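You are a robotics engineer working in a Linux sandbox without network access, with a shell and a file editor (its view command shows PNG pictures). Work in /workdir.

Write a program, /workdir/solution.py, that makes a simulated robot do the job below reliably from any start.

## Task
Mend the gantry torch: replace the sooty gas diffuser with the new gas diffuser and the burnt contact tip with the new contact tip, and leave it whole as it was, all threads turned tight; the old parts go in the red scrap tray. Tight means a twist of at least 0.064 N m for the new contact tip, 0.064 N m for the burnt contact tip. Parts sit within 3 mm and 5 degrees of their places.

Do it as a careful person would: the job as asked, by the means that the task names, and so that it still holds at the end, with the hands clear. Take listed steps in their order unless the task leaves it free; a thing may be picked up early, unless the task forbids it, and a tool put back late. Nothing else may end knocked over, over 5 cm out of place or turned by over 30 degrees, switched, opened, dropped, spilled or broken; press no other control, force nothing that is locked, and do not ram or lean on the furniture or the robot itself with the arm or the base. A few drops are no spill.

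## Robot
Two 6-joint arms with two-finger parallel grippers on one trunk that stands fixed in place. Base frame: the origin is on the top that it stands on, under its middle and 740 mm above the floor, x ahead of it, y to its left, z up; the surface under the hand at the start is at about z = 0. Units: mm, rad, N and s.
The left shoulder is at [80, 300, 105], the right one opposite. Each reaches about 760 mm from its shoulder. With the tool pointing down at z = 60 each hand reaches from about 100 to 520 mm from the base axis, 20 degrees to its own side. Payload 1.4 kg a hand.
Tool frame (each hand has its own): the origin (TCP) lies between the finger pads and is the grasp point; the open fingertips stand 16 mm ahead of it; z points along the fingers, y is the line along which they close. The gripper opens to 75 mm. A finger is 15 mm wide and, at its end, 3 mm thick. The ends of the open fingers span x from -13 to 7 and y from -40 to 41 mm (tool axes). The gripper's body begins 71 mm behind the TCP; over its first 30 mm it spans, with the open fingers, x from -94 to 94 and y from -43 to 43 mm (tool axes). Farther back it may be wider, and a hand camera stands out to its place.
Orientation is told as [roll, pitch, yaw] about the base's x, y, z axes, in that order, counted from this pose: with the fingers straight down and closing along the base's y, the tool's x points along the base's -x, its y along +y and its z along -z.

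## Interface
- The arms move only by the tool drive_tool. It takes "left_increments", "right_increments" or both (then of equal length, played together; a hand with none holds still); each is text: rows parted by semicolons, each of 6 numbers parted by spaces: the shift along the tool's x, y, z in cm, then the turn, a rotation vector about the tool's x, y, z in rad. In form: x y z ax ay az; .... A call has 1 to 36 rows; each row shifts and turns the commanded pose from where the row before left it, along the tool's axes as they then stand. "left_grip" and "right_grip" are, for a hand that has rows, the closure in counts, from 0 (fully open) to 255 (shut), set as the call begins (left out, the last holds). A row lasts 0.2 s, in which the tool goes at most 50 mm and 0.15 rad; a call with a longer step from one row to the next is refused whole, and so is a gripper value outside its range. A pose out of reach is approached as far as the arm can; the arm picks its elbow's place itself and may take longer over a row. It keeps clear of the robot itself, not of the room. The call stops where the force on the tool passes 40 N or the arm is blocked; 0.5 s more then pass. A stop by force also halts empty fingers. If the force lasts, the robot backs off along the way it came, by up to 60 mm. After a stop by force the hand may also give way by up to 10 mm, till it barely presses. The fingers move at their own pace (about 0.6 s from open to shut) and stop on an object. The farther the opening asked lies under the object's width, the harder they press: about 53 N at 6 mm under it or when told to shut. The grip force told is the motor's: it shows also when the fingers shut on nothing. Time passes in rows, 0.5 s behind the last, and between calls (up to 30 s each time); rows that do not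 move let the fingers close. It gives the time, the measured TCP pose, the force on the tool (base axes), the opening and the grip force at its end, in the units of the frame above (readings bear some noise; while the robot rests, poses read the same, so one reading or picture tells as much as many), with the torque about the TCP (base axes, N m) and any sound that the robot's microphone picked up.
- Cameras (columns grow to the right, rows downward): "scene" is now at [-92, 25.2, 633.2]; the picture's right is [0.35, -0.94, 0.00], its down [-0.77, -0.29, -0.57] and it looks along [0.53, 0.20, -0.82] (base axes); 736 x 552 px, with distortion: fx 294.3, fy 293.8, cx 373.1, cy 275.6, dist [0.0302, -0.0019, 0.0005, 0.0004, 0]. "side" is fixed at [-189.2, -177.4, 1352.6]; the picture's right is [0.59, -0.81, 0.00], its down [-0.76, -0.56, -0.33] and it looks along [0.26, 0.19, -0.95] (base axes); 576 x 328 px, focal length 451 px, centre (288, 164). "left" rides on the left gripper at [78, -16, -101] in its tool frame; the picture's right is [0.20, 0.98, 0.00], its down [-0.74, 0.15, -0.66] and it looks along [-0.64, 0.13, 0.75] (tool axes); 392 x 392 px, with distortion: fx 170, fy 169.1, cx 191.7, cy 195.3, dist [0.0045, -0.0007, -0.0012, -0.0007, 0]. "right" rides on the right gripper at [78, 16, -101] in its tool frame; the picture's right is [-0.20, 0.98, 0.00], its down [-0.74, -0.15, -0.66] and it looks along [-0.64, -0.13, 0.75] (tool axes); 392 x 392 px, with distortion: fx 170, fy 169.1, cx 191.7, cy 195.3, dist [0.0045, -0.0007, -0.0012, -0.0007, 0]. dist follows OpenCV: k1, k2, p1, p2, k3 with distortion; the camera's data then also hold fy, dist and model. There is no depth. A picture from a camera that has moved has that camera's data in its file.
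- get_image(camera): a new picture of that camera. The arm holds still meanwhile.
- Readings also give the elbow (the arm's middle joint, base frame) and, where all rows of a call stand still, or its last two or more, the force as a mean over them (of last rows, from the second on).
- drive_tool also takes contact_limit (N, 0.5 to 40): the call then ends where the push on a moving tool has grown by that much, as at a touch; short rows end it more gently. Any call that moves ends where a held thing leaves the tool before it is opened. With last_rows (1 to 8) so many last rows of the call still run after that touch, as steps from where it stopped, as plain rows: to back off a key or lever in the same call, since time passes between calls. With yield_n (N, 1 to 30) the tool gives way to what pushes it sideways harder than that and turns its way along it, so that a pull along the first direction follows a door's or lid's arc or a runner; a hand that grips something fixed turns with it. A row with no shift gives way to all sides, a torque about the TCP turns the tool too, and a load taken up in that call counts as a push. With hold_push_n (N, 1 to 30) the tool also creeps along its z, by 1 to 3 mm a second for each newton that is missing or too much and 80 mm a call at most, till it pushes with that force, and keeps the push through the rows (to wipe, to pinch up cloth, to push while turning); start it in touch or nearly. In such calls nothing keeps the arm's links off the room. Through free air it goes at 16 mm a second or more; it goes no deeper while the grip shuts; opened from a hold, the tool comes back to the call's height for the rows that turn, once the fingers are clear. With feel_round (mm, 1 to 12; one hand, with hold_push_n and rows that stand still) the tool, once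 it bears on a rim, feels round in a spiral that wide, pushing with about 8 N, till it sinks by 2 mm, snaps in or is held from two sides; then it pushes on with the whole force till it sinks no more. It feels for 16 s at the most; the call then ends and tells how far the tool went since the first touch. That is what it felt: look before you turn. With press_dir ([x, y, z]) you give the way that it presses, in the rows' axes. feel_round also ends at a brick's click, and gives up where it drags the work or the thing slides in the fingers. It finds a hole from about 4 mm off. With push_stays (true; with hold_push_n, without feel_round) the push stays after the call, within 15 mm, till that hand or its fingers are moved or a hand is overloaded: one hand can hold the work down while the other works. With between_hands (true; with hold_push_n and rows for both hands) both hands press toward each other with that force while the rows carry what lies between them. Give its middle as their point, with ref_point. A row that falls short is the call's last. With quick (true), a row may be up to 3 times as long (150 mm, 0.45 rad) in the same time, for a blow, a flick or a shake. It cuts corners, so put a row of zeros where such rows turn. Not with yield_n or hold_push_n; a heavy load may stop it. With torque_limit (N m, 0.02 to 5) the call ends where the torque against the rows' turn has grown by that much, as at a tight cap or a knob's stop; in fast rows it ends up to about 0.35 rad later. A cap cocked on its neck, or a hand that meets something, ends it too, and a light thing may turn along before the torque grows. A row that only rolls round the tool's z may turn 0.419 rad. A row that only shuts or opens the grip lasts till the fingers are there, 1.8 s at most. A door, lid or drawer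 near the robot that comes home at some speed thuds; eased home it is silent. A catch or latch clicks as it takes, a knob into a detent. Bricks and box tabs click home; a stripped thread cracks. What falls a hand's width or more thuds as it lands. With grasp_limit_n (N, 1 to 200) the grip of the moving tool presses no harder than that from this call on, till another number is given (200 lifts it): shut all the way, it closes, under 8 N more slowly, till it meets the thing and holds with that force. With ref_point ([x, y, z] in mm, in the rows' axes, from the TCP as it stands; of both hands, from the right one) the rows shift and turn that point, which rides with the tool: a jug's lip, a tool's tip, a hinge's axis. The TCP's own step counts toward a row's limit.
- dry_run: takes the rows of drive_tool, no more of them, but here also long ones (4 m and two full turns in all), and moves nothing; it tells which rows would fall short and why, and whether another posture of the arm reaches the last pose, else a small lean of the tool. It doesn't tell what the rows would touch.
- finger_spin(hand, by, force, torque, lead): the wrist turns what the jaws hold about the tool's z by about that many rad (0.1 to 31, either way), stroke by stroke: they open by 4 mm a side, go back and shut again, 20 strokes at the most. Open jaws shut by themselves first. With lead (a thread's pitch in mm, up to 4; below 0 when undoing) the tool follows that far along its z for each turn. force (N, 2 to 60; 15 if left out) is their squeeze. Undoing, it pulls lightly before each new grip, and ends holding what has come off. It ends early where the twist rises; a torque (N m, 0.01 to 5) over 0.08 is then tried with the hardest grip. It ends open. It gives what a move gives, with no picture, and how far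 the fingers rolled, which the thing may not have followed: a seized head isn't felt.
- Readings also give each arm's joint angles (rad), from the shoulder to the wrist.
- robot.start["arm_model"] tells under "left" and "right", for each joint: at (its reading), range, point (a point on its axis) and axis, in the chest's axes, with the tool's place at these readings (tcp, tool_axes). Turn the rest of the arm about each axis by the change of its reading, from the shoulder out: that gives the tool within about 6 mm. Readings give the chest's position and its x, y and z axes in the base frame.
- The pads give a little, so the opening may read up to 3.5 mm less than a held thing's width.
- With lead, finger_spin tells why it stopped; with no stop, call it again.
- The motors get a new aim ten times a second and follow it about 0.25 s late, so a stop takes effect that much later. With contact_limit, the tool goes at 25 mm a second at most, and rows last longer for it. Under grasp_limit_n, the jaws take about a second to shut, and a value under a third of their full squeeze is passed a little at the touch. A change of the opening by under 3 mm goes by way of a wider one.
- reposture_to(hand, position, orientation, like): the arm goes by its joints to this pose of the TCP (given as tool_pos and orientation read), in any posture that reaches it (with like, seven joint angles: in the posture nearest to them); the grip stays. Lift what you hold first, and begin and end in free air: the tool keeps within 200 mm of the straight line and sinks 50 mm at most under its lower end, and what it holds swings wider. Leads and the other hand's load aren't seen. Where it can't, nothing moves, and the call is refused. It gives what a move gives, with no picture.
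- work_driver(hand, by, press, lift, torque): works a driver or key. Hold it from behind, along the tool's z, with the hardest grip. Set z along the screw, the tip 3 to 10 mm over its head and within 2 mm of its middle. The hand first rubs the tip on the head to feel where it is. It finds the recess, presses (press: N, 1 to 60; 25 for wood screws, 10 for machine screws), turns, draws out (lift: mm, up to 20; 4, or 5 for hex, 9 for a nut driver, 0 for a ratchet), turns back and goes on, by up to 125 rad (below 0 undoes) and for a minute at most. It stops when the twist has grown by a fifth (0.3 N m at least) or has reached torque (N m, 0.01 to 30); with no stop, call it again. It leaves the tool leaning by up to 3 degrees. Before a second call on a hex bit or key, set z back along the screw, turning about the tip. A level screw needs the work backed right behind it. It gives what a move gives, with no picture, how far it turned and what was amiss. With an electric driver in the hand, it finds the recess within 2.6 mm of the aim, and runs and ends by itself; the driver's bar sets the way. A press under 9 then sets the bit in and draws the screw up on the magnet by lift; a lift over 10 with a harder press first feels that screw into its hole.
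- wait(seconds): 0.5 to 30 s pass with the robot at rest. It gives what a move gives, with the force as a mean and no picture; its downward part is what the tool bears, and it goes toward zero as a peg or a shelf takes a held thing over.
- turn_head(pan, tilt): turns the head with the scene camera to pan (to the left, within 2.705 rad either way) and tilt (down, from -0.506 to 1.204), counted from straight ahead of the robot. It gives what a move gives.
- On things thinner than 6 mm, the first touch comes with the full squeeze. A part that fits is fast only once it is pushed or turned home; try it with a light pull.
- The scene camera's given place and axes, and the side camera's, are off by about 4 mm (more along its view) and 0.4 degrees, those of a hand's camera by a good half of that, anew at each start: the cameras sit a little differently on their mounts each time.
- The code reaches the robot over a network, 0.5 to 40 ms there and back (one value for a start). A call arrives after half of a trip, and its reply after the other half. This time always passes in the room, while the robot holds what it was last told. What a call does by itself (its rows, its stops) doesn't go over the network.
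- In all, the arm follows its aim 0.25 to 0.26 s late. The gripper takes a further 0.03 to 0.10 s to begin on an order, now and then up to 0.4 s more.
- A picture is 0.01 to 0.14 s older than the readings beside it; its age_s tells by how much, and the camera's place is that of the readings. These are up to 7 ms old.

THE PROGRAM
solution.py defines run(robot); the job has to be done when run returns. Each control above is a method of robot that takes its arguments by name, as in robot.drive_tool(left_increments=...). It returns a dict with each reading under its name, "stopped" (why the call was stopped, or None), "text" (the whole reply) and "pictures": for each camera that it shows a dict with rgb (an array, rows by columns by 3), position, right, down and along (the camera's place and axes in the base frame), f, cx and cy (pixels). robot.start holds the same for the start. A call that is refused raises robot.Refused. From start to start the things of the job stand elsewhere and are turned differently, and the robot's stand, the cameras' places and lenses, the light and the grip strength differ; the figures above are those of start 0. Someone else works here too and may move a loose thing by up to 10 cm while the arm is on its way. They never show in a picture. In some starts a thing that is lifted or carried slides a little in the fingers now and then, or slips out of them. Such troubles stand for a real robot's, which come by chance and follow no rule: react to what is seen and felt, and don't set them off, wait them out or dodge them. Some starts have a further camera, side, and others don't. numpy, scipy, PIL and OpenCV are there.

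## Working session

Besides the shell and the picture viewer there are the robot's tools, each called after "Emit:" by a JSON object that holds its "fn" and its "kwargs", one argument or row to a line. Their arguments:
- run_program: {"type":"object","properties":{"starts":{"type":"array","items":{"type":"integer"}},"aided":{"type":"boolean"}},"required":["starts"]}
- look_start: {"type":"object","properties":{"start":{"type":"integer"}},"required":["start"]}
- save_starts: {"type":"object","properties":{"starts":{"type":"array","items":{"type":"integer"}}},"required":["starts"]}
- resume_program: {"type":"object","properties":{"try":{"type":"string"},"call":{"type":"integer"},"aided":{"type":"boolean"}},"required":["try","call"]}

Start 0 reads:
time: 0.0
left_tool_pos: [307.2, 292.8, 120.1]
left_orientation: [-0.019, -0.003, 0.007]
left_ft_force: [-0.4, -0.3, -0.3]
left_ft_torque: [-0.01, 0.0, -0.01]
left_grip_width: 75.3
left_grip_force: 0.0
left_joint angles: [0.014, 0.07, 0.0, 1.773, 1.295, 1.553, 0.021]
left_elbow: [97.9, 298.0, 365.8]
right_tool_pos: [400.7, -292.8, 121.9]
right_orientation: [0.015, 0.003, -0.005]
right_ft_force: [0.6, 0.4, -0.4]
right_ft_torque: [-0.01, -0.07, -0.02]
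right_grip_width: 75.4
right_grip_force: 0.1
right_joint angles: [0.01, 0.445, 0.0, 1.29, 1.41, 1.555, 0.017]
right_elbow: [190.2, -302.6, 342.6]
chest position: [-0.1, 0.2, 104.9]
chest axes: [[1.0, 0.0, 0.0], [0.0, 1.0, 0.0], [0.0, 0.0, 1.0]]
head pan, tilt: [0.354, 0.965]
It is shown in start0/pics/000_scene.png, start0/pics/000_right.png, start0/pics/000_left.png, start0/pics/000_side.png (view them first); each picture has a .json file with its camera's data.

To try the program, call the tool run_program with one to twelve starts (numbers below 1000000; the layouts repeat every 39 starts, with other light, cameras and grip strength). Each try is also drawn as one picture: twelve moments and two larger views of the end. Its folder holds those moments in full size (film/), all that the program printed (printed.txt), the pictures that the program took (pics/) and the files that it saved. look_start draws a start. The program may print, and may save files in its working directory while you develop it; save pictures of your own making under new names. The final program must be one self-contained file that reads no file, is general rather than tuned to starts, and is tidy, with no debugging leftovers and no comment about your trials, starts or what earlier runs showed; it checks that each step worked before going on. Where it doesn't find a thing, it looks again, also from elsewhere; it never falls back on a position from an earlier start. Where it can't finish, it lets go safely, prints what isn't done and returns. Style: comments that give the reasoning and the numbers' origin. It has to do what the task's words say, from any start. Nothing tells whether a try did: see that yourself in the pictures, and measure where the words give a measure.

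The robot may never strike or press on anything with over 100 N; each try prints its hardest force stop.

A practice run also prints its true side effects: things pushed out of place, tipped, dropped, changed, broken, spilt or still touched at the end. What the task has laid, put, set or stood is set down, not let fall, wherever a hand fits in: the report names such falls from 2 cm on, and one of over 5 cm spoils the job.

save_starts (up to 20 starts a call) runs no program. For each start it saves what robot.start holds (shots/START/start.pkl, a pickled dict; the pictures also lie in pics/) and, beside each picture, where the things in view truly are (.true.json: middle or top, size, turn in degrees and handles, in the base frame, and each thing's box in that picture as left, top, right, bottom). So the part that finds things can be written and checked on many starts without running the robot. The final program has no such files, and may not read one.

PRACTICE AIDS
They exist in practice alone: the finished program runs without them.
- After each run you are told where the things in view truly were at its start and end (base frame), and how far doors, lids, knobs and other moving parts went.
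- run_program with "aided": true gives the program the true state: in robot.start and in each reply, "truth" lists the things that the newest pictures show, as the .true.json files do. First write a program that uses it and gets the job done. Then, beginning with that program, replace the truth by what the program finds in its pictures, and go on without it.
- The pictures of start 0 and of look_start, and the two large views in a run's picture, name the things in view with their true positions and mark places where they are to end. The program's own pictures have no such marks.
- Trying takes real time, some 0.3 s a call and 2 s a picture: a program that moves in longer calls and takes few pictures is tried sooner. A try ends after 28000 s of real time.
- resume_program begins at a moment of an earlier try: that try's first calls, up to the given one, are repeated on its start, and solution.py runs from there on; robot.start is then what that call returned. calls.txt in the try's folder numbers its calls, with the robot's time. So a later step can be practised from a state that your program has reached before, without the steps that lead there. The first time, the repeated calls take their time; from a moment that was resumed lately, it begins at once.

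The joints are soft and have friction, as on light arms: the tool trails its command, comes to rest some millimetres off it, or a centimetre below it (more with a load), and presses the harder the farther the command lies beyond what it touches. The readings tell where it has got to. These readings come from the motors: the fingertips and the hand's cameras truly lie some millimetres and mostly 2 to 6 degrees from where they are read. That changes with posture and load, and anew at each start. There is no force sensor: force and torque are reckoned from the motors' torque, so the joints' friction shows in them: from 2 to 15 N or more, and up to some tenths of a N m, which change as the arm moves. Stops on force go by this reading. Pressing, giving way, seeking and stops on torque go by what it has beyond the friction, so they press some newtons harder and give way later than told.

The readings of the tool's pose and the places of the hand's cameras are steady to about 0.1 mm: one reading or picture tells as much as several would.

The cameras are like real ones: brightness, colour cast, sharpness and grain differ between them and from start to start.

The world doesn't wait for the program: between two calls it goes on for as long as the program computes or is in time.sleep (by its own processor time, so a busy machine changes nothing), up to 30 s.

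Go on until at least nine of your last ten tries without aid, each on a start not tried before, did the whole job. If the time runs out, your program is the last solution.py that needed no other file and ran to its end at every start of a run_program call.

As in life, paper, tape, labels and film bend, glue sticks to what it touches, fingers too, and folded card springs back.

```bash
cd /workdir; ls -laR . | head -50; cat start0/pics/*.json | head -200; nproc; free -g; python3 -V
```

```text
.:
total 16
drwxr-xr-x  4 agent agent 4096 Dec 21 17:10 .
drwxr-xr-x 22 root  root  4096 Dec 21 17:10 ..
drwxr-xr-x  2 agent agent 4096 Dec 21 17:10 pics
drwxr-xr-x  3 agent agent 4096 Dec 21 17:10 start0

./pics:
total 8
drwxr-xr-x 2 agent agent 4096 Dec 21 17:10 .
drwxr-xr-x 4 agent agent 4096 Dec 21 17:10 ..

./start0:
total 12
drwxr-xr-x 3 agent agent 4096 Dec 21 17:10 .
drwxr-xr-x 4 agent agent 4096 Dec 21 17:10 ..
drwxr-xr-x 2 agent agent 4096 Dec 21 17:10 pics

./start0/pics:
total 1168
drwxr-xr-x 2 agent agent   4096 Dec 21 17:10 .
drwxr-xr-x 3 agent agent   4096 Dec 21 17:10 ..
-rw-r--r-- 1 agent agent    274 Jan  1  1970 000_left.json
-rw-r--r-- 1 agent agent 194478 Jan  1  1970 000_left.png
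-rw-r--r-- 1 agent agent    271 Jan  1  1970 000_right.json
-rw-r--r-- 1 agent agent 175771 Jan  1  1970 000_right.png
-rw-r--r-- 1 agent agent    271 Jan  1  1970 000_scene.json
-rw-r--r-- 1 agent agent 522373 Jan  1  1970 000_scene.png
-rw-r--r-- 1 agent agent    197 Jan  1  1970 000_side.json
-rw-r--r-- 1 agent agent 272117 Jan  1  1970 000_side.png
{"position": [229.2, 276.9, 220.3], "right": [-0.209, 0.9777, -0.0198], "down": [0.7362, 0.1706, 0.655], "along": [0.6438, 0.1223, -0.7554], "f": 170.0, "cx": 191.7, "cy": 195.3, "fy": 169.1, "dist": [0.0045, -0.0007, -0.0012, -0.0007, 0], "model": "radial", "age_s": 0.032}{"position": [322.6, -277.3, 223.7], "right": [0.21, 0.9776, 0.0136], "down": [0.74, -0.168, 0.6513], "along": [0.639, -0.1267, -0.7587], "f": 170.0, "cx": 191.7, "cy": 195.3, "fy": 169.1, "dist": [0.0045, -0.0007, -0.0012, -0.0007, 0], "model": "radial", "age_s": 0.026}{"position": [-92.0, 25.2, 633.2], "right": [0.3472, -0.9378, 0.0], "down": [-0.771, -0.2854, -0.5693], "along": [0.5339, 0.1977, -0.8221], "f": 294.3, "cx": 373.1, "cy": 275.6, "fy": 293.8, "dist": [0.0302, -0.0019, 0.0005, 0.0004, 0], "model": "radial", "age_s": 0.023}{"position": [-189.2, -177.4, 1352.6], "right": [0.5913, -0.8065, 0.0], "down": [-0.7623, -0.5589, -0.3264], "along": [0.2632, 0.193, -0.9452], "f": 450.6, "cx": 288.0, "cy": 164.0, "age_s": 0.061}2
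               total        used        free      shared  buff/cache   available
Mem:               3           0           3           0           0           3
Swap:              0           0           0
Python 3.13.15
```

View /workdir/start0/pics/000_scene.png

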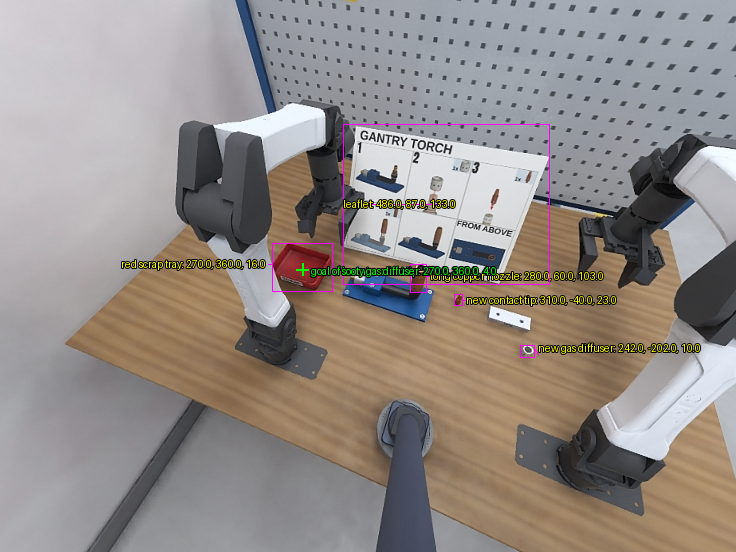

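View /workdir/start0/pics/000_right.png

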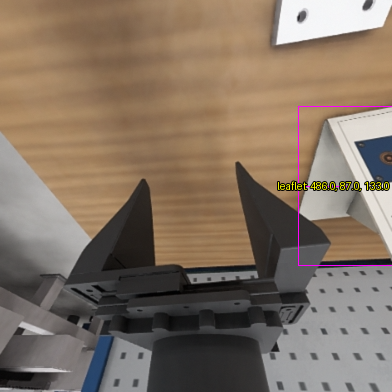

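View /workdir/start0/pics/000_left.png

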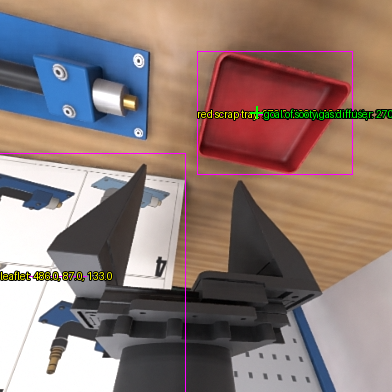

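View /workdir/start0/pics/000_side.png

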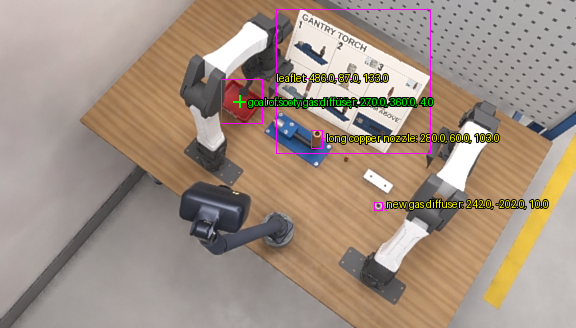

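Emit:
{"fn": "save_starts", "kwargs": {
  "starts": [0,1,2,3,4,5,6,7,8,9,10,11,12,13,14,15,16,17,18,19]
}}

```text
shots/0: start.pkl, pics/000_scene.true.json, pics/000_right.true.json, pics/000_left.true.json, pics/000_side.true.json
shots/1: start.pkl, pics/000_scene.true.json, pics/000_right.true.json, pics/000_left.true.json, pics/000_side.true.json
shots/2: start.pkl, pics/000_scene.true.json, pics/000_right.true.json, pics/000_left.true.json, pics/000_side.true.json
shots/3: start.pkl, pics/000_scene.true.json, pics/000_right.true.json, pics/000_left.true.json, pics/000_side.true.json
shots/4: start.pkl, pics/000_scene.true.json, pics/000_right.true.json, pics/000_left.true.json, pics/000_side.true.json
shots/5: start.pkl, pics/000_scene.true.json, pics/000_right.true.json, pics/000_left.true.json, pics/000_side.true.json
shots/6: start.pkl, pics/000_scene.true.json, pics/000_right.true.json, pics/000_left.true.json, pics/000_side.true.json
shots/7: start.pkl, pics/000_scene.true.json, pics/000_right.true.json, pics/000_left.true.json, pics/000_side.true.json
shots/8: start.pkl, pics/000_scene.true.json, pics/000_right.true.json, pics/000_left.true.json, pics/000_side.true.json
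shots/9: start.pkl, pics/000_scene.true.json, pics/000_right.true.json, pics/000_left.true.json, pics/000_side.true.json
shots/10: start.pkl, pics/000_scene.true.json, pics/000_right.true.json, pics/000_left.true.json, pics/000_side.true.json
shots/11: start.pkl, pics/000_scene.true.json, pics/000_right.true.json, pics/000_left.true.json, pics/000_side.true.json
shots/12: start.pkl, pics/000_scene.true.json, pics/000_right.true.json, pics/000_left.true.json, pics/000_side.true.json
shots/13: start.pkl, pics/000_scene.true.json, pics/000_right.true.json, pics/000_left.true.json, pics/000_side.true.json
shots/14: start.pkl, pics/000_scene.true.json, pics/000_right.true.json, pics/000_left.true.json, pics/000_side.true.json
shots/15: start.pkl, pics/000_scene.true.json, pics/000_right.true.json, pics/000_left.true.json, pics/000_side.true.json
shots/16: start.pkl, pics/000_scene.true.json, pics/000_right.true.json, pics/000_left.true.json, pics/000_side.true.json
shots/17: start.pkl, pics/000_scene.true.json, pics/000_right.true.json, pics/000_left.true.json, pics/000_side.true.json
shots/18: start.pkl, pics/000_scene.true.json, pics/000_right.true.json, pics/000_left.true.json, pics/000_side.true.json
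shots/19: start.pkl, pics/000_scene.true.json, pics/000_right.true.json, pics/000_left.true.json, pics/000_side.true.json
```

Emit:
{"fn": "look_start", "kwargs": {
  "start": 1
}}

```text
time: 0.0
left_tool_pos: [400.9, 293.4, 119.0]
left_orientation: [-0.017, -0.005, 0.012]
left_ft_force: [-0.1, -0.3, 0.5]
left_ft_torque: [0.03, -0.01, 0.0]
left_grip_width: 75.2
left_grip_force: 0.0
left_joint angles: [0.009, 0.436, 0.0, 1.314, 1.386, 1.555, 0.021]
left_elbow: [190.1, 298.3, 342.2]
right_tool_pos: [307.9, -292.8, 125.9]
right_orientation: [0.019, -0.005, -0.009]
right_ft_force: [0.1, 0.0, 0.2]
right_ft_torque: [0.01, -0.04, 0.01]
right_grip_width: 75.1
right_grip_force: 0.0
right_joint angles: [0.012, 0.07, 0.0, 1.749, 1.318, 1.552, 0.021]
right_elbow: [97.3, -300.9, 369.1]
chest position: [0.1, 0.1, 105.0]
chest axes: [[1.0, 0.0, 0.0], [0.0, 1.0, 0.0], [0.0, 0.0, 1.0]]
head pan, tilt: [-0.012, 1.038]
pictures: runs/002_start1/pics/000_scene.png, runs/002_start1/pics/000_right.png, runs/002_start1/pics/000_left.png, runs/002_start1/pics/000_side.png
```

```bash
cd /workdir; ls -R shots/0; cat shots/0/pics/000_scene.true.json; echo; python3 -c "
import pickle
d=pickle.load(open('shots/0/start.pkl','rb'))
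for k,v in d.items():
    if k=='pictures':
        for c,p in v.items(): print(c,{a:(b if a!='rgb' else b.shape) for a,b in p.items()})
    else: print(k,':',v)
"; pip list 2>/dev/null
```

```text
shots/0:
pics
start.pkl

shots/0/pics:
000_left.json
000_left.png
000_left.true.json
000_right.json
000_right.png
000_right.true.json
000_scene.json
000_scene.png
000_scene.true.json
000_side.json
000_side.png
000_side.true.json
{"time_s": 0.0, "things": [{"name": "new gas diffuser", "centre": [242.0, -202.0, 10.0], "size": [20.0, 20.0, 20.0], "yaw": 155.0, "tilt": 0, "foot_top_z": [0.0, 20.0], "box": [520, 345, 534, 357]}, {"name": "new contact tip", "centre": [310.0, -40.0, 23.0], "size": [13.0, 11.0, 45.0], "yaw": -57.0, "tilt": 0, "foot_top_z": [0.0, 45.0], "box": [454, 294, 462, 305]}, {"name": "long copper nozzle", "centre": [280.0, 60.0, 103.0], "size": [28.0, 28.0, 76.0], "yaw": -90.0, "tilt": 0, "foot_top_z": [65.0, 141.0], "box": [410, 264, 426, 292]}, {"name": "scrap", "top": [270.0, 360.0, 4.0], "size": [124.0, 94.0], "yaw": -90.0}, {"name": "red scrap tray", "centre": [270.0, 360.0, 16.0], "size": [130.0, 100.0, 32.0], "yaw": -90.0, "tilt": 0, "foot_top_z": [0.0, 32.0], "box": [272, 243, 332, 291]}, {"name": "leaflet", "centre": [486.0, 87.0, 133.0], "size": [420.0, 193.0, 265.0], "yaw": -86.0, "tilt": 0, "foot_top_z": [0.0, 265.0], "box": [343, 124, 549, 284]}]}
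stopped : None
text : time: 0.0
left_tool_pos: [307.2, 292.8, 120.1]
left_orientation: [-0.019, -0.003, 0.007]
left_ft_force: [-0.4, -0.3, -0.3]
left_ft_torque: [-0.01, 0.0, -0.01]
left_grip_width: 75.3
left_grip_force: 0.0
left_joint angles: [0.014, 0.07, 0.0, 1.773, 1.295, 1.553, 0.021]
left_elbow: [97.9, 298.0, 365.8]
right_tool_pos: [400.7, -292.8, 121.9]
right_orientation: [0.015, 0.003, -0.005]
right_ft_force: [0.6, 0.4, -0.4]
right_ft_torque: [-0.01, -0.07, -0.02]
right_grip_width: 75.4
right_grip_force: 0.1
right_joint angles: [0.01, 0.445, 0.0, 1.29, 1.41, 1.555, 0.017]
right_elbow: [190.2, -302.6, 342.6]
chest position: [-0.1, 0.2, 104.9]
chest axes: [[1.0, 0.0, 0.0], [0.0, 1.0, 0.0], [0.0, 0.0, 1.0]]
head pan, tilt: [0.354, 0.965]
time : 0.0
left_tool_pos : [307.2, 292.8, 120.1]
left_orientation : [-0.019, -0.003, 0.007]
left_ft_force : [-0.4, -0.3, -0.3]
left_ft_torque : [-0.01, 0.0, -0.01]
left_grip_width : 75.3
left_grip_force : 0.0
left_joint angles : [0.014, 0.07, 0.0, 1.773, 1.295, 1.553, 0.021]
left_elbow : [97.9, 298.0, 365.8]
right_tool_pos : [400.7, -292.8, 121.9]
right_orientation : [0.015, 0.003, -0.005]
right_ft_force : [0.6, 0.4, -0.4]
right_ft_torque : [-0.01, -0.07, -0.02]
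right_grip_width : 75.4
right_grip_force : 0.1
right_joint angles : [0.01, 0.445, 0.0, 1.29, 1.41, 1.555, 0.017]
right_elbow : [190.2, -302.6, 342.6]
chest position : [-0.1, 0.2, 104.9]
chest axes : [[1.0, 0.0, 0.0], [0.0, 1.0, 0.0], [0.0, 0.0, 1.0]]
head pan, tilt : [0.354, 0.965]
scene {'position': array([-92. ,  25.2, 633.2]), 'right': array([ 0.3472, -0.9378,  0.    ]), 'down': array([-0.771 , -0.2854, -0.5693]), 'along': array([ 0.5339,  0.1977, -0.8221]), 'f': 294.3, 'cx': 373.1, 'cy': 275.6, 'fy': 293.8, 'dist': array([ 0.0302, -0.0019,  0.0005,  0.0004,  0.    ]), 'model': 'radial', 'age_s': 0.023, 'rgb': (552, 736, 3)}
right {'position': array([ 322.6, -277.3,  223.7]), 'right': array([0.21  , 0.9776, 0.0136]), 'down': array([ 0.74  , -0.168 ,  0.6513]), 'along': array([ 0.639 , -0.1267, -0.7587]), 'f': 170.0, 'cx': 191.7, 'cy': 195.3, 'fy': 169.1, 'dist': array([ 0.0045, -0.0007, -0.0012, -0.0007,  0.    ]), 'model': 'radial', 'age_s': 0.026, 'rgb': (392, 392, 3)}
left {'position': array([229.2, 276.9, 220.3]), 'right': array([-0.209 ,  0.9777, -0.0198]), 'down': array([0.7362, 0.1706, 0.655 ]), 'along': array([ 0.6438,  0.1223, -0.7554]), 'f': 170.0, 'cx': 191.7, 'cy': 195.3, 'fy': 169.1, 'dist': array([ 0.0045, -0.0007, -0.0012, -0.0007,  0.    ]), 'model': 'radial', 'age_s': 0.032, 'rgb': (392, 392, 3)}
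side {'position': array([-189.2, -177.4, 1352.6]), 'right': array([ 0.5913, -0.8065,  0.    ]), 'down': array([-0.7623, -0.5589, -0.3264]), 'along': array([ 0.2632,  0.193 , -0.9452]), 'f': 450.6, 'cx': 288.0, 'cy': 164.0, 'age_s': 0.061, 'rgb': (328, 576, 3)}
arm_model : {'left': {'at': [0.01344, 0.06912, 0.0, 1.77395, 1.29521, 1.55247, 0.02059], 'range': [[-2.58309, 3.01942], [-1.53589, 2.05949], [0.0, 0.0], [0.03491, 3.05433], [-1.53589, 1.53589], [0.03491, 3.10669], [-2.05949, 2.05949]], 'point': [[60.0, 300.0, -40.9], [80.0, 299.7, 0.0], [80.0, 299.7, 0.0], [98.2, 299.5, 263.4], [350.3, 296.1, 255.3], [390.1, 295.6, 181.4], [350.7, 295.4, 146.0]], 'axis': [[0.0, 0.0, -1.0], [0.0135, 0.9999, 0.0], [0.0, 0.0, 0.0], [0.0135, 0.9999, 0.0], [0.0135, 0.9999, 0.0], [0.9999, -0.0135, 0.0032], [-0.003, 0.0184, 0.9998]], 'slides': [False, False, False, False, False, False, False], 'tcp': [307.1, 292.7, 14.9], 'tool_axes': [[-1.0, -0.0071, -0.0029], [-0.0071, 0.9998, -0.0184], [0.003, -0.0184, -0.9998]]}, 'right': {'at': [0.01082, 0.44576, 0.0, 1.28945, 1.40935, 1.55456, 0.01676], 'range': [[-2.58309, 3.01942], [-1.53589, 2.05949], [0.0, 0.0], [0.03491, 3.05433], [-1.53589, 1.53589], [0.03491, 3.10669], [-2.05949, 2.05949]], 'point': [[60.0, -300.0, -40.9], [80.0, -299.8, 0.0], [80.0, -299.8, 0.0], [193.8, -298.5, 238.2], [445.3, -295.8, 257.4], [484.6, -295.4, 183.3], [445.0, -295.3, 148.1]], 'axis': [[0.0, 0.0, 1.0], [-0.0108, 0.9999, 0.0], [0.0, 0.0, 0.0], [-0.0108, 0.9999, 0.0], [-0.0108, 0.9999, 0.0], [-0.9999, -0.0108, 0.0029], [-0.0031, 0.0162, -0.9999]], 'slides': [False, False, False, False, False, False, False], 'tcp': [400.6, -292.9, 17.2], 'tool_axes': [[-1.0, 0.0061, 0.0032], [0.0061, 0.9999, 0.0161], [-0.0031, 0.0162, -0.9999]]}}
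```

View /workdir/runs/002_start1/pics/000_scene.png

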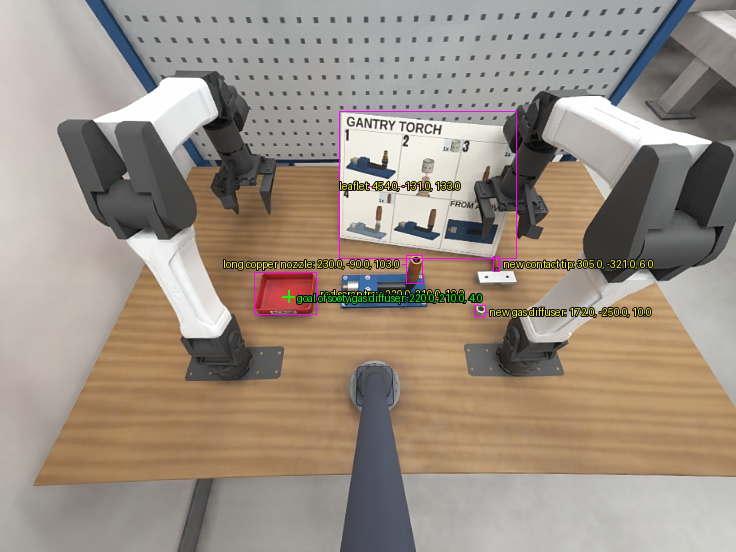

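Emit:
{"fn": "save_starts", "kwargs": {
  "starts": [20,21,22,23,24,25,26,27,28,29,30,31,32,33,34,35,36,37,38]
}}

```text
shots/20: start.pkl, pics/000_scene.true.json, pics/000_right.true.json, pics/000_left.true.json, pics/000_side.true.json
shots/21: start.pkl, pics/000_scene.true.json, pics/000_right.true.json, pics/000_left.true.json, pics/000_side.true.json
shots/22: start.pkl, pics/000_scene.true.json, pics/000_right.true.json, pics/000_left.true.json, pics/000_side.true.json
shots/23: start.pkl, pics/000_scene.true.json, pics/000_right.true.json, pics/000_left.true.json, pics/000_side.true.json
shots/24: start.pkl, pics/000_scene.true.json, pics/000_right.true.json, pics/000_left.true.json, pics/000_side.true.json
shots/25: start.pkl, pics/000_scene.true.json, pics/000_right.true.json, pics/000_left.true.json, pics/000_side.true.json
shots/26: start.pkl, pics/000_scene.true.json, pics/000_right.true.json, pics/000_left.true.json, pics/000_side.true.json
shots/27: start.pkl, pics/000_scene.true.json, pics/000_right.true.json, pics/000_left.true.json, pics/000_side.true.json
shots/28: start.pkl, pics/000_scene.true.json, pics/000_right.true.json, pics/000_left.true.json, pics/000_side.true.json
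shots/29: start.pkl, pics/000_scene.true.json, pics/000_right.true.json, pics/000_left.true.json, pics/000_side.true.json
shots/30: start.pkl, pics/000_scene.true.json, pics/000_right.true.json, pics/000_left.true.json, pics/000_side.true.json
shots/31: start.pkl, pics/000_scene.true.json, pics/000_right.true.json, pics/000_left.true.json, pics/000_side.true.json
shots/32: start.pkl, pics/000_scene.true.json, pics/000_right.true.json, pics/000_left.true.json, pics/000_side.true.json
shots/33: start.pkl, pics/000_scene.true.json, pics/000_right.true.json, pics/000_left.true.json, pics/000_side.true.json
shots/34: start.pkl, pics/000_scene.true.json, pics/000_right.true.json, pics/000_left.true.json, pics/000_side.true.json
shots/35: start.pkl, pics/000_scene.true.json, pics/000_right.true.json, pics/000_left.true.json, pics/000_side.true.json
shots/36: start.pkl, pics/000_scene.true.json, pics/000_right.true.json, pics/000_left.true.json, pics/000_side.true.json
shots/37: start.pkl, pics/000_scene.true.json, pics/000_right.true.json, pics/000_left.true.json, pics/000_side.true.json
shots/38: start.pkl, pics/000_scene.true.json, pics/000_right.true.json, pics/000_left.true.json, pics/000_side.true.json
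```

```bash
cd /workdir; cat > tab.py <<'E'
import json,pickle,glob
for s in range(39):
    th={}
    for f in glob.glob(f'shots/{s}/pics/*.true.json'):
        for t in json.load(open(f))['things']: th[t['name']]=t
    d=pickle.load(open(f'shots/{s}/start.pkl','rb'))
    o=f'{s:2d} '
    for n in ['long copper nozzle','new contact tip','new gas diffuser','red scrap tray','leaflet']:
        t=th.get(n)
        o+= (f"{n.split()[-1][:4]} {[int(x) for x in t['centre']]} y{t['yaw']:.0f} t{t['tilt']} | " if t else n+' NONE | ')
    print(o, [n for n in th if n not in ['long copper nozzle','new contact tip','new gas diffuser','red scrap tray','leaflet','scrap']], list(d['pictures']), d['head pan, tilt'])
    print('      ',[ (n,t['size']) for n,t in th.items() if n!='scrap'], d['left_tool_pos'],d['right_tool_pos'], d['pictures']['scene']['position'])
E
python3 tab.py
```

```text
 0 nozz [280, 60, 103] y-90 t0 | tip [310, -40, 23] y-57 t0 | diff [242, -202, 10] y155 t0 | tray [270, 360, 16] y-90 t0 | leaf [486, 87, 133] y-86 t0 |  [] ['scene', 'right', 'left', 'side'] [0.354, 0.965]
       [('new gas diffuser', [20.0, 20.0, 20.0]), ('new contact tip', [13.0, 11.0, 45.0]), ('long copper nozzle', [28.0, 28.0, 76.0]), ('red scrap tray', [130.0, 100.0, 32.0]), ('leaflet', [420.0, 193.0, 265.0])] [307.2, 292.8, 120.1] [400.7, -292.8, 121.9] [-92.   25.2 633.2]
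 1 nozz [230, -90, 103] y-90 t0 | tip [305, -321, 6] y-100 t90 | diff [172, -250, 10] y-123 t0 | tray [220, 210, 16] y-90 t0 | leaf [454, -131, 133] y-100 t0 |  [] ['scene', 'right', 'left', 'side'] [-0.012, 1.038]
       [('new gas diffuser', [20.0, 20.0, 20.0]), ('new contact tip', [13.0, 11.0, 45.0]), ('long copper nozzle', [28.0, 28.0, 76.0]), ('leaflet', [420.0, 193.0, 265.0]), ('red scrap tray', [130.0, 100.0, 32.0])] [400.9, 293.4, 119.0] [307.9, -292.8, 125.9] [-92.1  -0.8 628.1]
 2 nozz [280, -40, 103] y-90 t0 | tip [316, -35, 31] y5 t0 | diff [110, -150, 10] y92 t0 | tray [270, 260, 16] y-90 t0 | leaf [491, 82, 133] y-96 t0 |  [] ['scene', 'right', 'left', 'side'] [0.515, 1.086]
       [('new gas diffuser', [20.0, 20.0, 20.0]), ('new contact tip', [13.0, 11.0, 45.0]), ('long copper nozzle', [28.0, 28.0, 76.0]), ('red scrap tray', [130.0, 100.0, 32.0]), ('leaflet', [420.0, 193.0, 265.0])] [397.9, 292.0, 117.1] [401.0, -292.3, 122.3] [-103.8   31.8  624.9]
 3 nozz [280, -40, 103] y-90 t0 | tip [328, -123, 23] y144 t0 | diff [437, -233, 10] y-138 t0 | tray [270, 260, 16] y-90 t0 | leaf [448, 128, 133] y-86 t0 |  ['burnt contact tip'] ['scene', 'right', 'left', 'side'] [0.098, 0.983]
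       [('new gas diffuser', [20.0, 20.0, 20.0]), ('new contact tip', [13.0, 11.0, 45.0]), ('long copper nozzle', [28.0, 28.0, 76.0]), ('burnt contact tip', [13.0, 11.0, 45.0]), ('red scrap tray', [130.0, 100.0, 32.0]), ('leaflet', [420.0, 193.0, 265.0])] [307.3, 293.2, 124.5] [399.2, -293.3, 122.5] [-88.9   7.  631.9]
 4 nozz [280, -140, 103] y-90 t0 | tip [169, -131, 6] y-56 t90 | diff [200, -356, 10] y-46 t0 | tray [270, 160, 16] y-90 t0 | leaf [464, -97, 133] y-94 t0 |  [] ['scene', 'right', 'left', 'side'] [-0.243, 1.049]
       [('new gas diffuser', [20.0, 20.0, 20.0]), ('new contact tip', [13.0, 11.0, 45.0]), ('long copper nozzle', [28.0, 28.0, 76.0]), ('red scrap tray', [130.0, 100.0, 32.0]), ('leaflet', [420.0, 193.0, 265.0])] [399.5, 291.6, 117.2] [306.7, -293.7, 124.5] [-94.8 -16.1 627.4]
 5 nozz [180, -140, 103] y-90 t0 | tip [139, -212, 23] y144 t0 | diff [109, -81, 10] y78 t0 | tray [170, 160, 16] y-90 t0 | leaf [417, -142, 133] y-88 t0 |  [] ['scene', 'right', 'left', 'side'] [-0.066, 1.093]
       [('new gas diffuser', [20.0, 20.0, 20.0]), ('new contact tip', [13.0, 11.0, 45.0]), ('long copper nozzle', [28.0, 28.0, 76.0]), ('leaflet', [420.0, 193.0, 265.0]), ('red scrap tray', [130.0, 100.0, 32.0])] [399.0, 292.3, 117.7] [308.0, -292.8, 125.2] [-96.   -4.2 624.4]
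 6 nozz [280, -140, 103] y-90 t0 | tip [283, -249, 23] y-56 t0 | diff [153, -72, 10] y-24 t0 | tray [270, 160, 16] y-90 t0 | leaf [512, 4, 133] y-105 t0 |  [] ['scene', 'right', 'left', 'side'] [0.026, 1.063]
       [('new gas diffuser', [20.0, 20.0, 20.0]), ('new contact tip', [13.0, 11.0, 45.0]), ('long copper nozzle', [28.0, 28.0, 76.0]), ('red scrap tray', [130.0, 100.0, 32.0]), ('leaflet', [420.0, 193.0, 265.0])] [399.7, 291.8, 116.4] [398.5, -293.2, 122.9] [-93.8   1.8 626.5]
 7 nozz [280, -40, 103] y-90 t0 | tip [205, -191, 23] y-125 t0 | diff [307, -144, 10] y17 t0 | tray [270, 260, 16] y-90 t0 | leaf [515, -33, 133] y-89 t0 |  ['burnt contact tip'] ['scene', 'right', 'left', 'side'] [0.103, 1.018]
       [('new gas diffuser', [20.0, 20.0, 20.0]), ('new contact tip', [13.0, 11.0, 45.0]), ('long copper nozzle', [28.0, 28.0, 76.0]), ('burnt contact tip', [13.0, 11.0, 45.0]), ('red scrap tray', [130.0, 100.0, 32.0]), ('leaflet', [420.0, 193.0, 265.0])] [398.4, 292.0, 115.2] [399.4, -291.8, 122.8] [-91.1   7.  629.5]
 8 nozz [280, 10, 103] y-90 t0 | tip [354, -201, 6] y83 t90 | diff [223, -197, 10] y116 t0 | tray [270, 310, 16] y-90 t0 | leaf [497, 66, 133] y-78 t0 |  ['burnt contact tip'] ['scene', 'right', 'left', 'side'] [0.098, 1.007]
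       [('new gas diffuser', [20.0, 20.0, 20.0]), ('new contact tip', [13.0, 11.0, 45.0]), ('long copper nozzle', [28.0, 28.0, 76.0]), ('burnt contact tip', [13.0, 11.0, 45.0]), ('red scrap tray', [130.0, 100.0, 32.0]), ('leaflet', [420.0, 193.0, 265.0])] [308.6, 292.4, 129.2] [400.0, -292.5, 123.6] [-90.5   6.8 630.2]
 9 nozz [280, -40, 103] y-90 t0 | tip [290, -189, 23] y-83 t0 | diff [112, -119, 10] y-53 t0 | tray [270, 260, 16] y-90 t0 | leaf [512, 71, 133] y-75 t0 |  ['burnt contact tip'] ['scene', 'right', 'left', 'side'] [0.14, 0.979]
       [('new gas diffuser', [20.0, 20.0, 20.0]), ('new contact tip', [13.0, 11.0, 45.0]), ('long copper nozzle', [28.0, 28.0, 76.0]), ('burnt contact tip', [13.0, 11.0, 45.0]), ('red scrap tray', [130.0, 100.0, 32.0]), ('leaflet', [420.0, 193.0, 265.0])] [307.6, 293.0, 125.8] [398.9, -293.3, 123.5] [-89.   10.  632.2]
10 nozz [280, -40, 103] y-90 t0 | tip [256, -132, 23] y15 t0 | diff [346, 76, 10] y73 t0 | tray [270, 260, 16] y-90 t0 | leaf [520, 88, 133] y-93 t0 |  [] ['scene', 'right', 'left', 'side'] [0.232, 1.018]
       [('new gas diffuser', [20.0, 20.0, 20.0]), ('new contact tip', [13.0, 11.0, 45.0]), ('long copper nozzle', [28.0, 28.0, 76.0]), ('red scrap tray', [130.0, 100.0, 32.0]), ('leaflet', [420.0, 193.0, 265.0])] [400.7, 292.6, 115.6] [400.1, -292.6, 123.0] [-92.7  16.  629.4]
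11 nozz [230, 60, 103] y-90 t0 | tip [188, 23, 31] y29 t0 | diff [147, 128, 10] y130 t0 | tray [220, 360, 16] y-90 t0 | leaf [432, 59, 133] y-79 t0 |  ['burnt contact tip'] ['scene', 'right', 'left', 'side'] [0.574, 1.14]
       [('new gas diffuser', [20.0, 20.0, 20.0]), ('new contact tip', [13.0, 11.0, 45.0]), ('long copper nozzle', [28.0, 28.0, 76.0]), ('burnt contact tip', [13.0, 11.0, 45.0]), ('red scrap tray', [130.0, 100.0, 32.0]), ('leaflet', [420.0, 193.0, 265.0])] [299.4, 240.7, 127.3] [400.2, -292.5, 122.7] [-108.9   33.   621.6]
12 nozz [230, -140, 103] y-90 t0 | tip [176, -408, 23] y4 t0 | diff [91, -148, 10] y175 t0 | tray [220, 160, 16] y-90 t0 | leaf [459, -160, 133] y-85 t0 |  [] ['scene', 'right', 'left', 'side'] [-0.443, 1.201]
       [('new gas diffuser', [20.0, 20.0, 20.0]), ('new contact tip', [13.0, 11.0, 45.0]), ('long copper nozzle', [28.0, 28.0, 76.0]), ('leaflet', [420.0, 193.0, 265.0]), ('red scrap tray', [130.0, 100.0, 32.0])] [399.9, 292.1, 119.8] [306.7, -293.5, 124.5] [-109.1  -24.2  618.1]
13 nozz [280, -40, 103] y-90 t0 | tip [304, -172, 23] y-103 t0 | diff [184, 42, 10] y38 t0 | tray [270, 260, 16] y-90 t0 | leaf [474, -77, 133] y-87 t0 |  [] ['scene', 'right', 'left', 'side'] [0.021, 1.1]
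       [('new gas diffuser', [20.0, 20.0, 20.0]), ('new contact tip', [13.0, 11.0, 45.0]), ('long copper nozzle', [28.0, 28.0, 76.0]), ('red scrap tray', [130.0, 100.0, 32.0]), ('leaflet', [420.0, 193.0, 265.0])] [398.9, 292.7, 114.3] [306.8, -292.2, 124.9] [-96.3   1.3 624. ]
14 nozz [280, -40, 103] y-90 t0 | tip [126, -146, 23] y2 t0 | diff [251, -267, 10] y-85 t0 | tray [270, 260, 16] y-90 t0 | leaf [494, -65, 133] y-105 t0 |  [] ['scene', 'right', 'left', 'side'] [-0.042, 1.047]
       [('new gas diffuser', [20.0, 20.0, 20.0]), ('new contact tip', [13.0, 11.0, 45.0]), ('long copper nozzle', [28.0, 28.0, 76.0]), ('red scrap tray', [130.0, 100.0, 32.0]), ('leaflet', [420.0, 193.0, 265.0])] [400.9, 292.8, 117.2] [307.1, -293.8, 124.9] [-92.7  -2.8 627.5]
15 nozz [280, -40, 103] y-90 t0 | tip [379, -206, 23] y-18 t0 | diff [158, -36, 10] y58 t0 | tray [270, 260, 16] y-90 t0 | leaf [514, 21, 133] y-94 t0 |  ['burnt contact tip'] ['scene', 'right', 'left', 'side'] [0.211, 1.023]
       [('new gas diffuser', [20.0, 20.0, 20.0]), ('new contact tip', [13.0, 11.0, 45.0]), ('long copper nozzle', [28.0, 28.0, 76.0]), ('burnt contact tip', [13.0, 11.0, 45.0]), ('red scrap tray', [130.0, 100.0, 32.0]), ('leaflet', [420.0, 193.0, 265.0])] [398.7, 293.1, 115.8] [400.7, -293.4, 122.5] [-92.6  14.4 629.2]
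16 nozz [230, -140, 103] y-90 t0 | tip [140, -201, 23] y-16 t0 | diff [189, -250, 10] y-127 t0 | tray [220, 160, 16] y-90 t0 | leaf [459, -74, 133] y-91 t0 |  [] ['scene', 'right', 'left', 'side'] [-0.304, 1.096]
       [('new gas diffuser', [20.0, 20.0, 20.0]), ('new contact tip', [13.0, 11.0, 45.0]), ('long copper nozzle', [28.0, 28.0, 76.0]), ('red scrap tray', [130.0, 100.0, 32.0]), ('leaflet', [420.0, 193.0, 265.0])] [400.2, 292.5, 117.1] [307.9, -292.6, 124.3] [-99.  -19.1 624.3]
17 nozz [280, -90, 103] y-90 t0 | tip [245, -183, 23] y-164 t0 | diff [246, -266, 10] y17 t0 | tray [270, 210, 16] y-90 t0 | leaf [460, 33, 133] y-94 t0 |  ['burnt contact tip'] ['scene', 'right', 'left', 'side'] [-0.15, 1.068]
       [('new gas diffuser', [20.0, 20.0, 20.0]), ('new contact tip', [13.0, 11.0, 45.0]), ('long copper nozzle', [28.0, 28.0, 76.0]), ('burnt contact tip', [13.0, 11.0, 45.0]), ('red scrap tray', [130.0, 100.0, 32.0]), ('leaflet', [420.0, 193.0, 265.0])] [308.0, 292.6, 125.5] [400.7, -292.6, 122.0] [-94.9  -9.9 626.1]
18 nozz [280, -90, 103] y-90 t0 | tip [186, -28, 23] y-94 t0 | diff [147, 19, 10] y-36 t0 | tray [270, 210, 16] y-90 t0 | leaf [500, 43, 133] y-78 t0 |  [] ['scene', 'right', 'left', 'side'] [-0.082, 1.073]
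       [('new gas diffuser', [20.0, 20.0, 20.0]), ('new contact tip', [13.0, 11.0, 45.0]), ('long copper nozzle', [28.0, 28.0, 76.0]), ('red scrap tray', [130.0, 100.0, 32.0]), ('leaflet', [420.0, 193.0, 265.0])] [306.9, 293.8, 127.0] [400.1, -291.3, 122.8] [-94.8  -5.4 625.7]
19 nozz [280, -40, 103] y-90 t0 | tip [246, -114, 23] y-51 t0 | diff [227, -189, 10] y94 t0 | tray [270, 260, 16] y-90 t0 | leaf [482, 84, 133] y-78 t0 |  [] ['scene', 'right', 'left', 'side'] [-0.047, 0.951]
       [('new gas diffuser', [20.0, 20.0, 20.0]), ('new contact tip', [13.0, 11.0, 45.0]), ('long copper nozzle', [28.0, 28.0, 76.0]), ('red scrap tray', [130.0, 100.0, 32.0]), ('leaflet', [420.0, 193.0, 265.0])] [308.1, 293.6, 135.1] [399.6, -292.4, 122.6] [-86.8  -3.4 634.2]
20 nozz [280, -140, 103] y-90 t0 | tip [366, -35, 23] y51 t0 | diff [260, -217, 10] y142 t0 | tray [270, 160, 16] y-90 t0 | leaf [507, -99, 133] y-87 t0 |  [] ['scene', 'right', 'left', 'side'] [0.218, 0.962]
       [('new gas diffuser', [20.0, 20.0, 20.0]), ('new contact tip', [13.0, 11.0, 45.0]), ('long copper nozzle', [28.0, 28.0, 76.0]), ('red scrap tray', [130.0, 100.0, 32.0]), ('leaflet', [420.0, 193.0, 265.0])] [400.1, 291.7, 117.5] [399.0, -292.2, 123.7] [-89.   15.8 633.5]
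21 nozz [280, 10, 103] y-90 t0 | tip [347, -121, 23] y115 t0 | diff [147, 83, 10] y8 t0 | tray [270, 310, 16] y-90 t0 | leaf [503, 37, 133] y-83 t0 |  [] ['scene', 'right', 'left', 'side'] [0.199, 1.044]
       [('new gas diffuser', [20.0, 20.0, 20.0]), ('new contact tip', [13.0, 11.0, 45.0]), ('long copper nozzle', [28.0, 28.0, 76.0]), ('red scrap tray', [130.0, 100.0, 32.0]), ('leaflet', [420.0, 193.0, 265.0])] [306.5, 292.9, 116.5] [399.1, -293.1, 122.9] [-93.9  13.4 627.7]
22 nozz [280, 60, 103] y-90 t0 | tip [116, -100, 23] y-72 t0 | diff [152, -9, 10] y5 t0 | tray [270, 360, 16] y-90 t0 | leaf [530, 123, 133] y-103 t0 |  [] ['scene', 'right', 'left', 'side'] [0.115, 0.923]
       [('new gas diffuser', [20.0, 20.0, 20.0]), ('new contact tip', [13.0, 11.0, 45.0]), ('long copper nozzle', [28.0, 28.0, 76.0]), ('red scrap tray', [130.0, 100.0, 32.0]), ('leaflet', [420.0, 193.0, 265.0])] [400.0, 293.2, 114.9] [399.6, -293.0, 122.5] [-85.5   8.6 636.4]
23 nozz [230, 110, 103] y-90 t0 | tip [142, -194, 23] y112 t0 | diff [120, 7, 10] y32 t0 | tray [220, 410, 16] y-90 t0 | leaf [433, 112, 133] y-92 t0 |  [] ['scene', 'right', 'left', 'side'] [0.422, 1.091]
       [('new gas diffuser', [20.0, 20.0, 20.0]), ('new contact tip', [13.0, 11.0, 45.0]), ('long copper nozzle', [28.0, 28.0, 76.0]), ('red scrap tray', [130.0, 100.0, 32.0]), ('leaflet', [420.0, 193.0, 265.0])] [308.5, 292.8, 141.8] [399.5, -291.8, 123.1] [-101.3   26.4  624.6]
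24 nozz [280, -40, 103] y-90 t0 | tip [119, 19, 23] y94 t0 | diff [217, -117, 10] y46 t0 | tray [270, 260, 16] y-90 t0 | leaf [438, 74, 133] y-89 t0 |  [] ['scene', 'right', 'left', 'side'] [0.358, 1.176]
       [('new gas diffuser', [20.0, 20.0, 20.0]), ('new contact tip', [13.0, 11.0, 45.0]), ('long copper nozzle', [28.0, 28.0, 76.0]), ('red scrap tray', [130.0, 100.0, 32.0]), ('leaflet', [420.0, 193.0, 265.0])] [307.6, 292.5, 130.5] [400.1, -291.8, 122.1] [-105.5   20.3  619.4]
25 nozz [280, -140, 103] y-90 t0 | tip [278, -232, 23] y36 t0 | diff [96, -139, 10] y133 t0 | tray [270, 160, 16] y-90 t0 | leaf [498, -192, 133] y-93 t0 |  [] ['scene', 'right', 'left', 'side'] [0.29, 1.201]
       [('new gas diffuser', [20.0, 20.0, 20.0]), ('new contact tip', [13.0, 11.0, 45.0]), ('long copper nozzle', [28.0, 28.0, 76.0]), ('leaflet', [420.0, 193.0, 265.0]), ('red scrap tray', [130.0, 100.0, 32.0])] [399.1, 292.6, 123.3] [396.6, -291.8, 126.2] [-106.    16.2  618. ]
26 nozz [280, -40, 103] y-90 t0 | tip [345, -128, 23] y40 t0 | diff [250, -188, 10] y108 t0 | tray [270, 260, 16] y-90 t0 | leaf [519, -14, 133] y-95 t0 |  ['burnt contact tip'] ['scene', 'right', 'left', 'side'] [-0.15, 0.866]
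       [('new gas diffuser', [20.0, 20.0, 20.0]), ('new contact tip', [13.0, 11.0, 45.0]), ('long copper nozzle', [28.0, 28.0, 76.0]), ('burnt contact tip', [13.0, 11.0, 45.0]), ('red scrap tray', [130.0, 100.0, 32.0]), ('leaflet', [420.0, 193.0, 265.0])] [400.2, 292.1, 113.6] [400.7, -292.2, 122.2] [-82.7 -11.6 640.7]
27 nozz [280, -40, 103] y-90 t0 | tip [238, -217, 23] y-18 t0 | diff [357, -194, 10] y85 t0 | tray [270, 260, 16] y-90 t0 | leaf [507, 95, 133] y-100 t0 |  ['burnt contact tip'] ['scene', 'right', 'left', 'side'] [0.054, 0.988]
       [('new gas diffuser', [20.0, 20.0, 20.0]), ('new contact tip', [13.0, 11.0, 45.0]), ('long copper nozzle', [28.0, 28.0, 76.0]), ('burnt contact tip', [13.0, 11.0, 45.0]), ('red scrap tray', [130.0, 100.0, 32.0]), ('leaflet', [420.0, 193.0, 265.0])] [399.6, 292.0, 106.1] [399.9, -293.2, 124.2] [-89.1   3.8 631.5]
28 nozz [280, -140, 103] y-90 t0 | tip [151, -186, 23] y-91 t0 | diff [212, -221, 10] y74 t0 | tray [270, 160, 16] y-90 t0 | leaf [509, -9, 133] y-88 t0 |  ['burnt contact tip'] ['scene', 'right', 'left', 'side'] [0.19, 1.166]
       [('new gas diffuser', [20.0, 20.0, 20.0]), ('new contact tip', [13.0, 11.0, 45.0]), ('long copper nozzle', [28.0, 28.0, 76.0]), ('burnt contact tip', [13.0, 11.0, 45.0]), ('red scrap tray', [130.0, 100.0, 32.0]), ('leaflet', [420.0, 193.0, 265.0])] [399.1, 291.7, 111.9] [398.0, -293.1, 127.1] [-102.1   11.1  620. ]
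29 nozz [280, 60, 103] y-90 t0 | tip [172, 68, 23] y-157 t0 | diff [206, 3, 10] y163 t0 | tray [270, 360, 16] y-90 t0 | leaf [494, 117, 133] y-108 t0 |  [] ['scene', 'right', 'left', 'side'] [0.403, 1.004]
       [('new gas diffuser', [20.0, 20.0, 20.0]), ('new contact tip', [13.0, 11.0, 45.0]), ('long copper nozzle', [28.0, 28.0, 76.0]), ('red scrap tray', [130.0, 100.0, 32.0]), ('leaflet', [420.0, 193.0, 265.0])] [399.3, 292.3, 116.5] [397.8, -293.5, 127.0] [-95.5  27.6 630.5]
30 nozz [280, -140, 103] y-90 t0 | tip [241, -206, 23] y-5 t0 | diff [196, -216, 10] y108 t0 | tray [270, 160, 16] y-90 t0 | leaf [504, -181, 133] y-72 t0 |  [] ['scene', 'right', 'left', 'side'] [-0.14, 1.07]
       [('new gas diffuser', [20.0, 20.0, 20.0]), ('new contact tip', [13.0, 11.0, 45.0]), ('long copper nozzle', [28.0, 28.0, 76.0]), ('leaflet', [420.0, 193.0, 265.0]), ('red scrap tray', [130.0, 100.0, 32.0])] [398.9, 291.7, 115.9] [399.4, -292.0, 122.8] [-94.8  -9.2 626. ]
31 nozz [280, 60, 103] y-90 t0 | tip [281, -12, 23] y32 t0 | diff [179, -236, 10] y7 t0 | tray [270, 360, 16] y-90 t0 | leaf [442, 92, 133] y-89 t0 |  [] ['scene', 'right', 'left', 'side'] [0.105, 1.025]
       [('new gas diffuser', [20.0, 20.0, 20.0]), ('new contact tip', [13.0, 11.0, 45.0]), ('long copper nozzle', [28.0, 28.0, 76.0]), ('red scrap tray', [130.0, 100.0, 32.0]), ('leaflet', [420.0, 193.0, 265.0])] [308.8, 292.7, 118.0] [399.8, -292.0, 122.2] [-91.6   7.2 629.1]
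32 nozz [280, -40, 103] y-90 t0 | tip [175, -7, 23] y-3 t0 | diff [236, -255, 10] y18 t0 | tray [270, 260, 16] y-90 t0 | leaf [495, 74, 133] y-103 t0 |  [] ['scene', 'right', 'left', 'side'] [0.005, 1.026]
       [('new gas diffuser', [20.0, 20.0, 20.0]), ('new contact tip', [13.0, 11.0, 45.0]), ('long copper nozzle', [28.0, 28.0, 76.0]), ('red scrap tray', [130.0, 100.0, 32.0]), ('leaflet', [420.0, 193.0, 265.0])] [396.6, 291.8, 117.2] [400.6, -292.7, 122.7] [-9.140e+01  4.000e-01  6.289e+02]
33 nozz [180, -40, 103] y-90 t0 | tip [31, -119, 23] y-138 t0 | diff [118, -148, 10] y-20 t0 | tray [170, 260, 16] y-90 t0 | leaf [377, 46, 133] y-90 t0 |  ['burnt contact tip'] ['scene', 'right', 'left', 'side'] [0.124, 1.189]
       [('new gas diffuser', [20.0, 20.0, 20.0]), ('new contact tip', [13.0, 11.0, 45.0]), ('long copper nozzle', [28.0, 28.0, 76.0]), ('burnt contact tip', [13.0, 11.0, 45.0]), ('leaflet', [420.0, 193.0, 265.0]), ('red scrap tray', [130.0, 100.0, 32.0])] [399.4, 295.2, 120.8] [399.8, -293.4, 123.4] [-103.2    7.1  618.6]
34 nozz [280, -40, 103] y-90 t0 | tip [352, 18, 23] y-160 t0 | diff [328, -175, 10] y-65 t0 | tray [270, 260, 16] y-90 t0 | leaf [517, -22, 133] y-77 t0 |  [] ['scene', 'right', 'left', 'side'] [0.291, 0.784]
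       [('new gas diffuser', [20.0, 20.0, 20.0]), ('new contact tip', [13.0, 11.0, 45.0]), ('long copper nozzle', [28.0, 28.0, 76.0]), ('red scrap tray', [130.0, 100.0, 32.0]), ('leaflet', [420.0, 193.0, 265.0])] [398.7, 291.4, 115.1] [400.1, -292.7, 122.4] [-81.2  23.7 647.4]
35 nozz [280, -140, 103] y-90 t0 | tip [261, -144, 31] y-171 t0 | diff [293, -234, 10] y-131 t0 | tray [270, 160, 16] y-90 t0 | leaf [515, -10, 133] y-81 t0 |  [] ['scene', 'right', 'left', 'side'] [-0.173, 0.944]
       [('new gas diffuser', [20.0, 20.0, 20.0]), ('new contact tip', [13.0, 11.0, 45.0]), ('long copper nozzle', [28.0, 28.0, 76.0]), ('red scrap tray', [130.0, 100.0, 32.0]), ('leaflet', [420.0, 193.0, 265.0])] [398.2, 291.7, 115.5] [400.3, -291.9, 122.9] [-87.4 -12.7 634.7]
36 nozz [280, -40, 103] y-90 t0 | tip [256, -231, 23] y104 t0 | diff [146, -40, 10] y-111 t0 | tray [270, 260, 16] y-90 t0 | leaf [519, 70, 133] y-99 t0 |  [] ['scene', 'right', 'left', 'side'] [0.066, 0.902]
       [('new gas diffuser', [20.0, 20.0, 20.0]), ('new contact tip', [13.0, 11.0, 45.0]), ('long copper nozzle', [28.0, 28.0, 76.0]), ('red scrap tray', [130.0, 100.0, 32.0]), ('leaflet', [420.0, 193.0, 265.0])] [399.0, 291.3, 115.6] [398.9, -293.6, 122.8] [-83.2   5.1 636.9]
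37 nozz [280, -40, 103] y-90 t0 | tip [312, -187, 23] y-20 t0 | diff [352, -25, 10] y109 t0 | tray [270, 260, 16] y-90 t0 | leaf [515, 97, 133] y-88 t0 |  [] ['scene', 'right', 'left', 'side'] [0.326, 1.065]
       [('new gas diffuser', [20.0, 20.0, 20.0]), ('new contact tip', [13.0, 11.0, 45.0]), ('long copper nozzle', [28.0, 28.0, 76.0]), ('red scrap tray', [130.0, 100.0, 32.0]), ('leaflet', [420.0, 193.0, 265.0])] [400.0, 292.4, 117.6] [398.8, -292.6, 122.5] [-97.4  21.2 626.4]
38 nozz [230, 60, 103] y-90 t0 | tip [108, 24, 23] y23 t0 | diff [64, 69, 10] y-158 t0 | tray [220, 360, 16] y-90 t0 | leaf [438, 231, 133] y-78 t0 |  ['burnt contact tip'] ['scene', 'right', 'left', 'side'] [0.798, 1.082]
       [('new gas diffuser', [20.0, 20.0, 20.0]), ('new contact tip', [13.0, 11.0, 45.0]), ('long copper nozzle', [28.0, 28.0, 76.0]), ('burnt contact tip', [13.0, 11.0, 45.0]), ('leaflet', [420.0, 193.0, 265.0]), ('red scrap tray', [130.0, 100.0, 32.0])] [306.4, 293.3, 127.4] [400.5, -293.1, 122.2] [-114.6   46.4  625.2]
```

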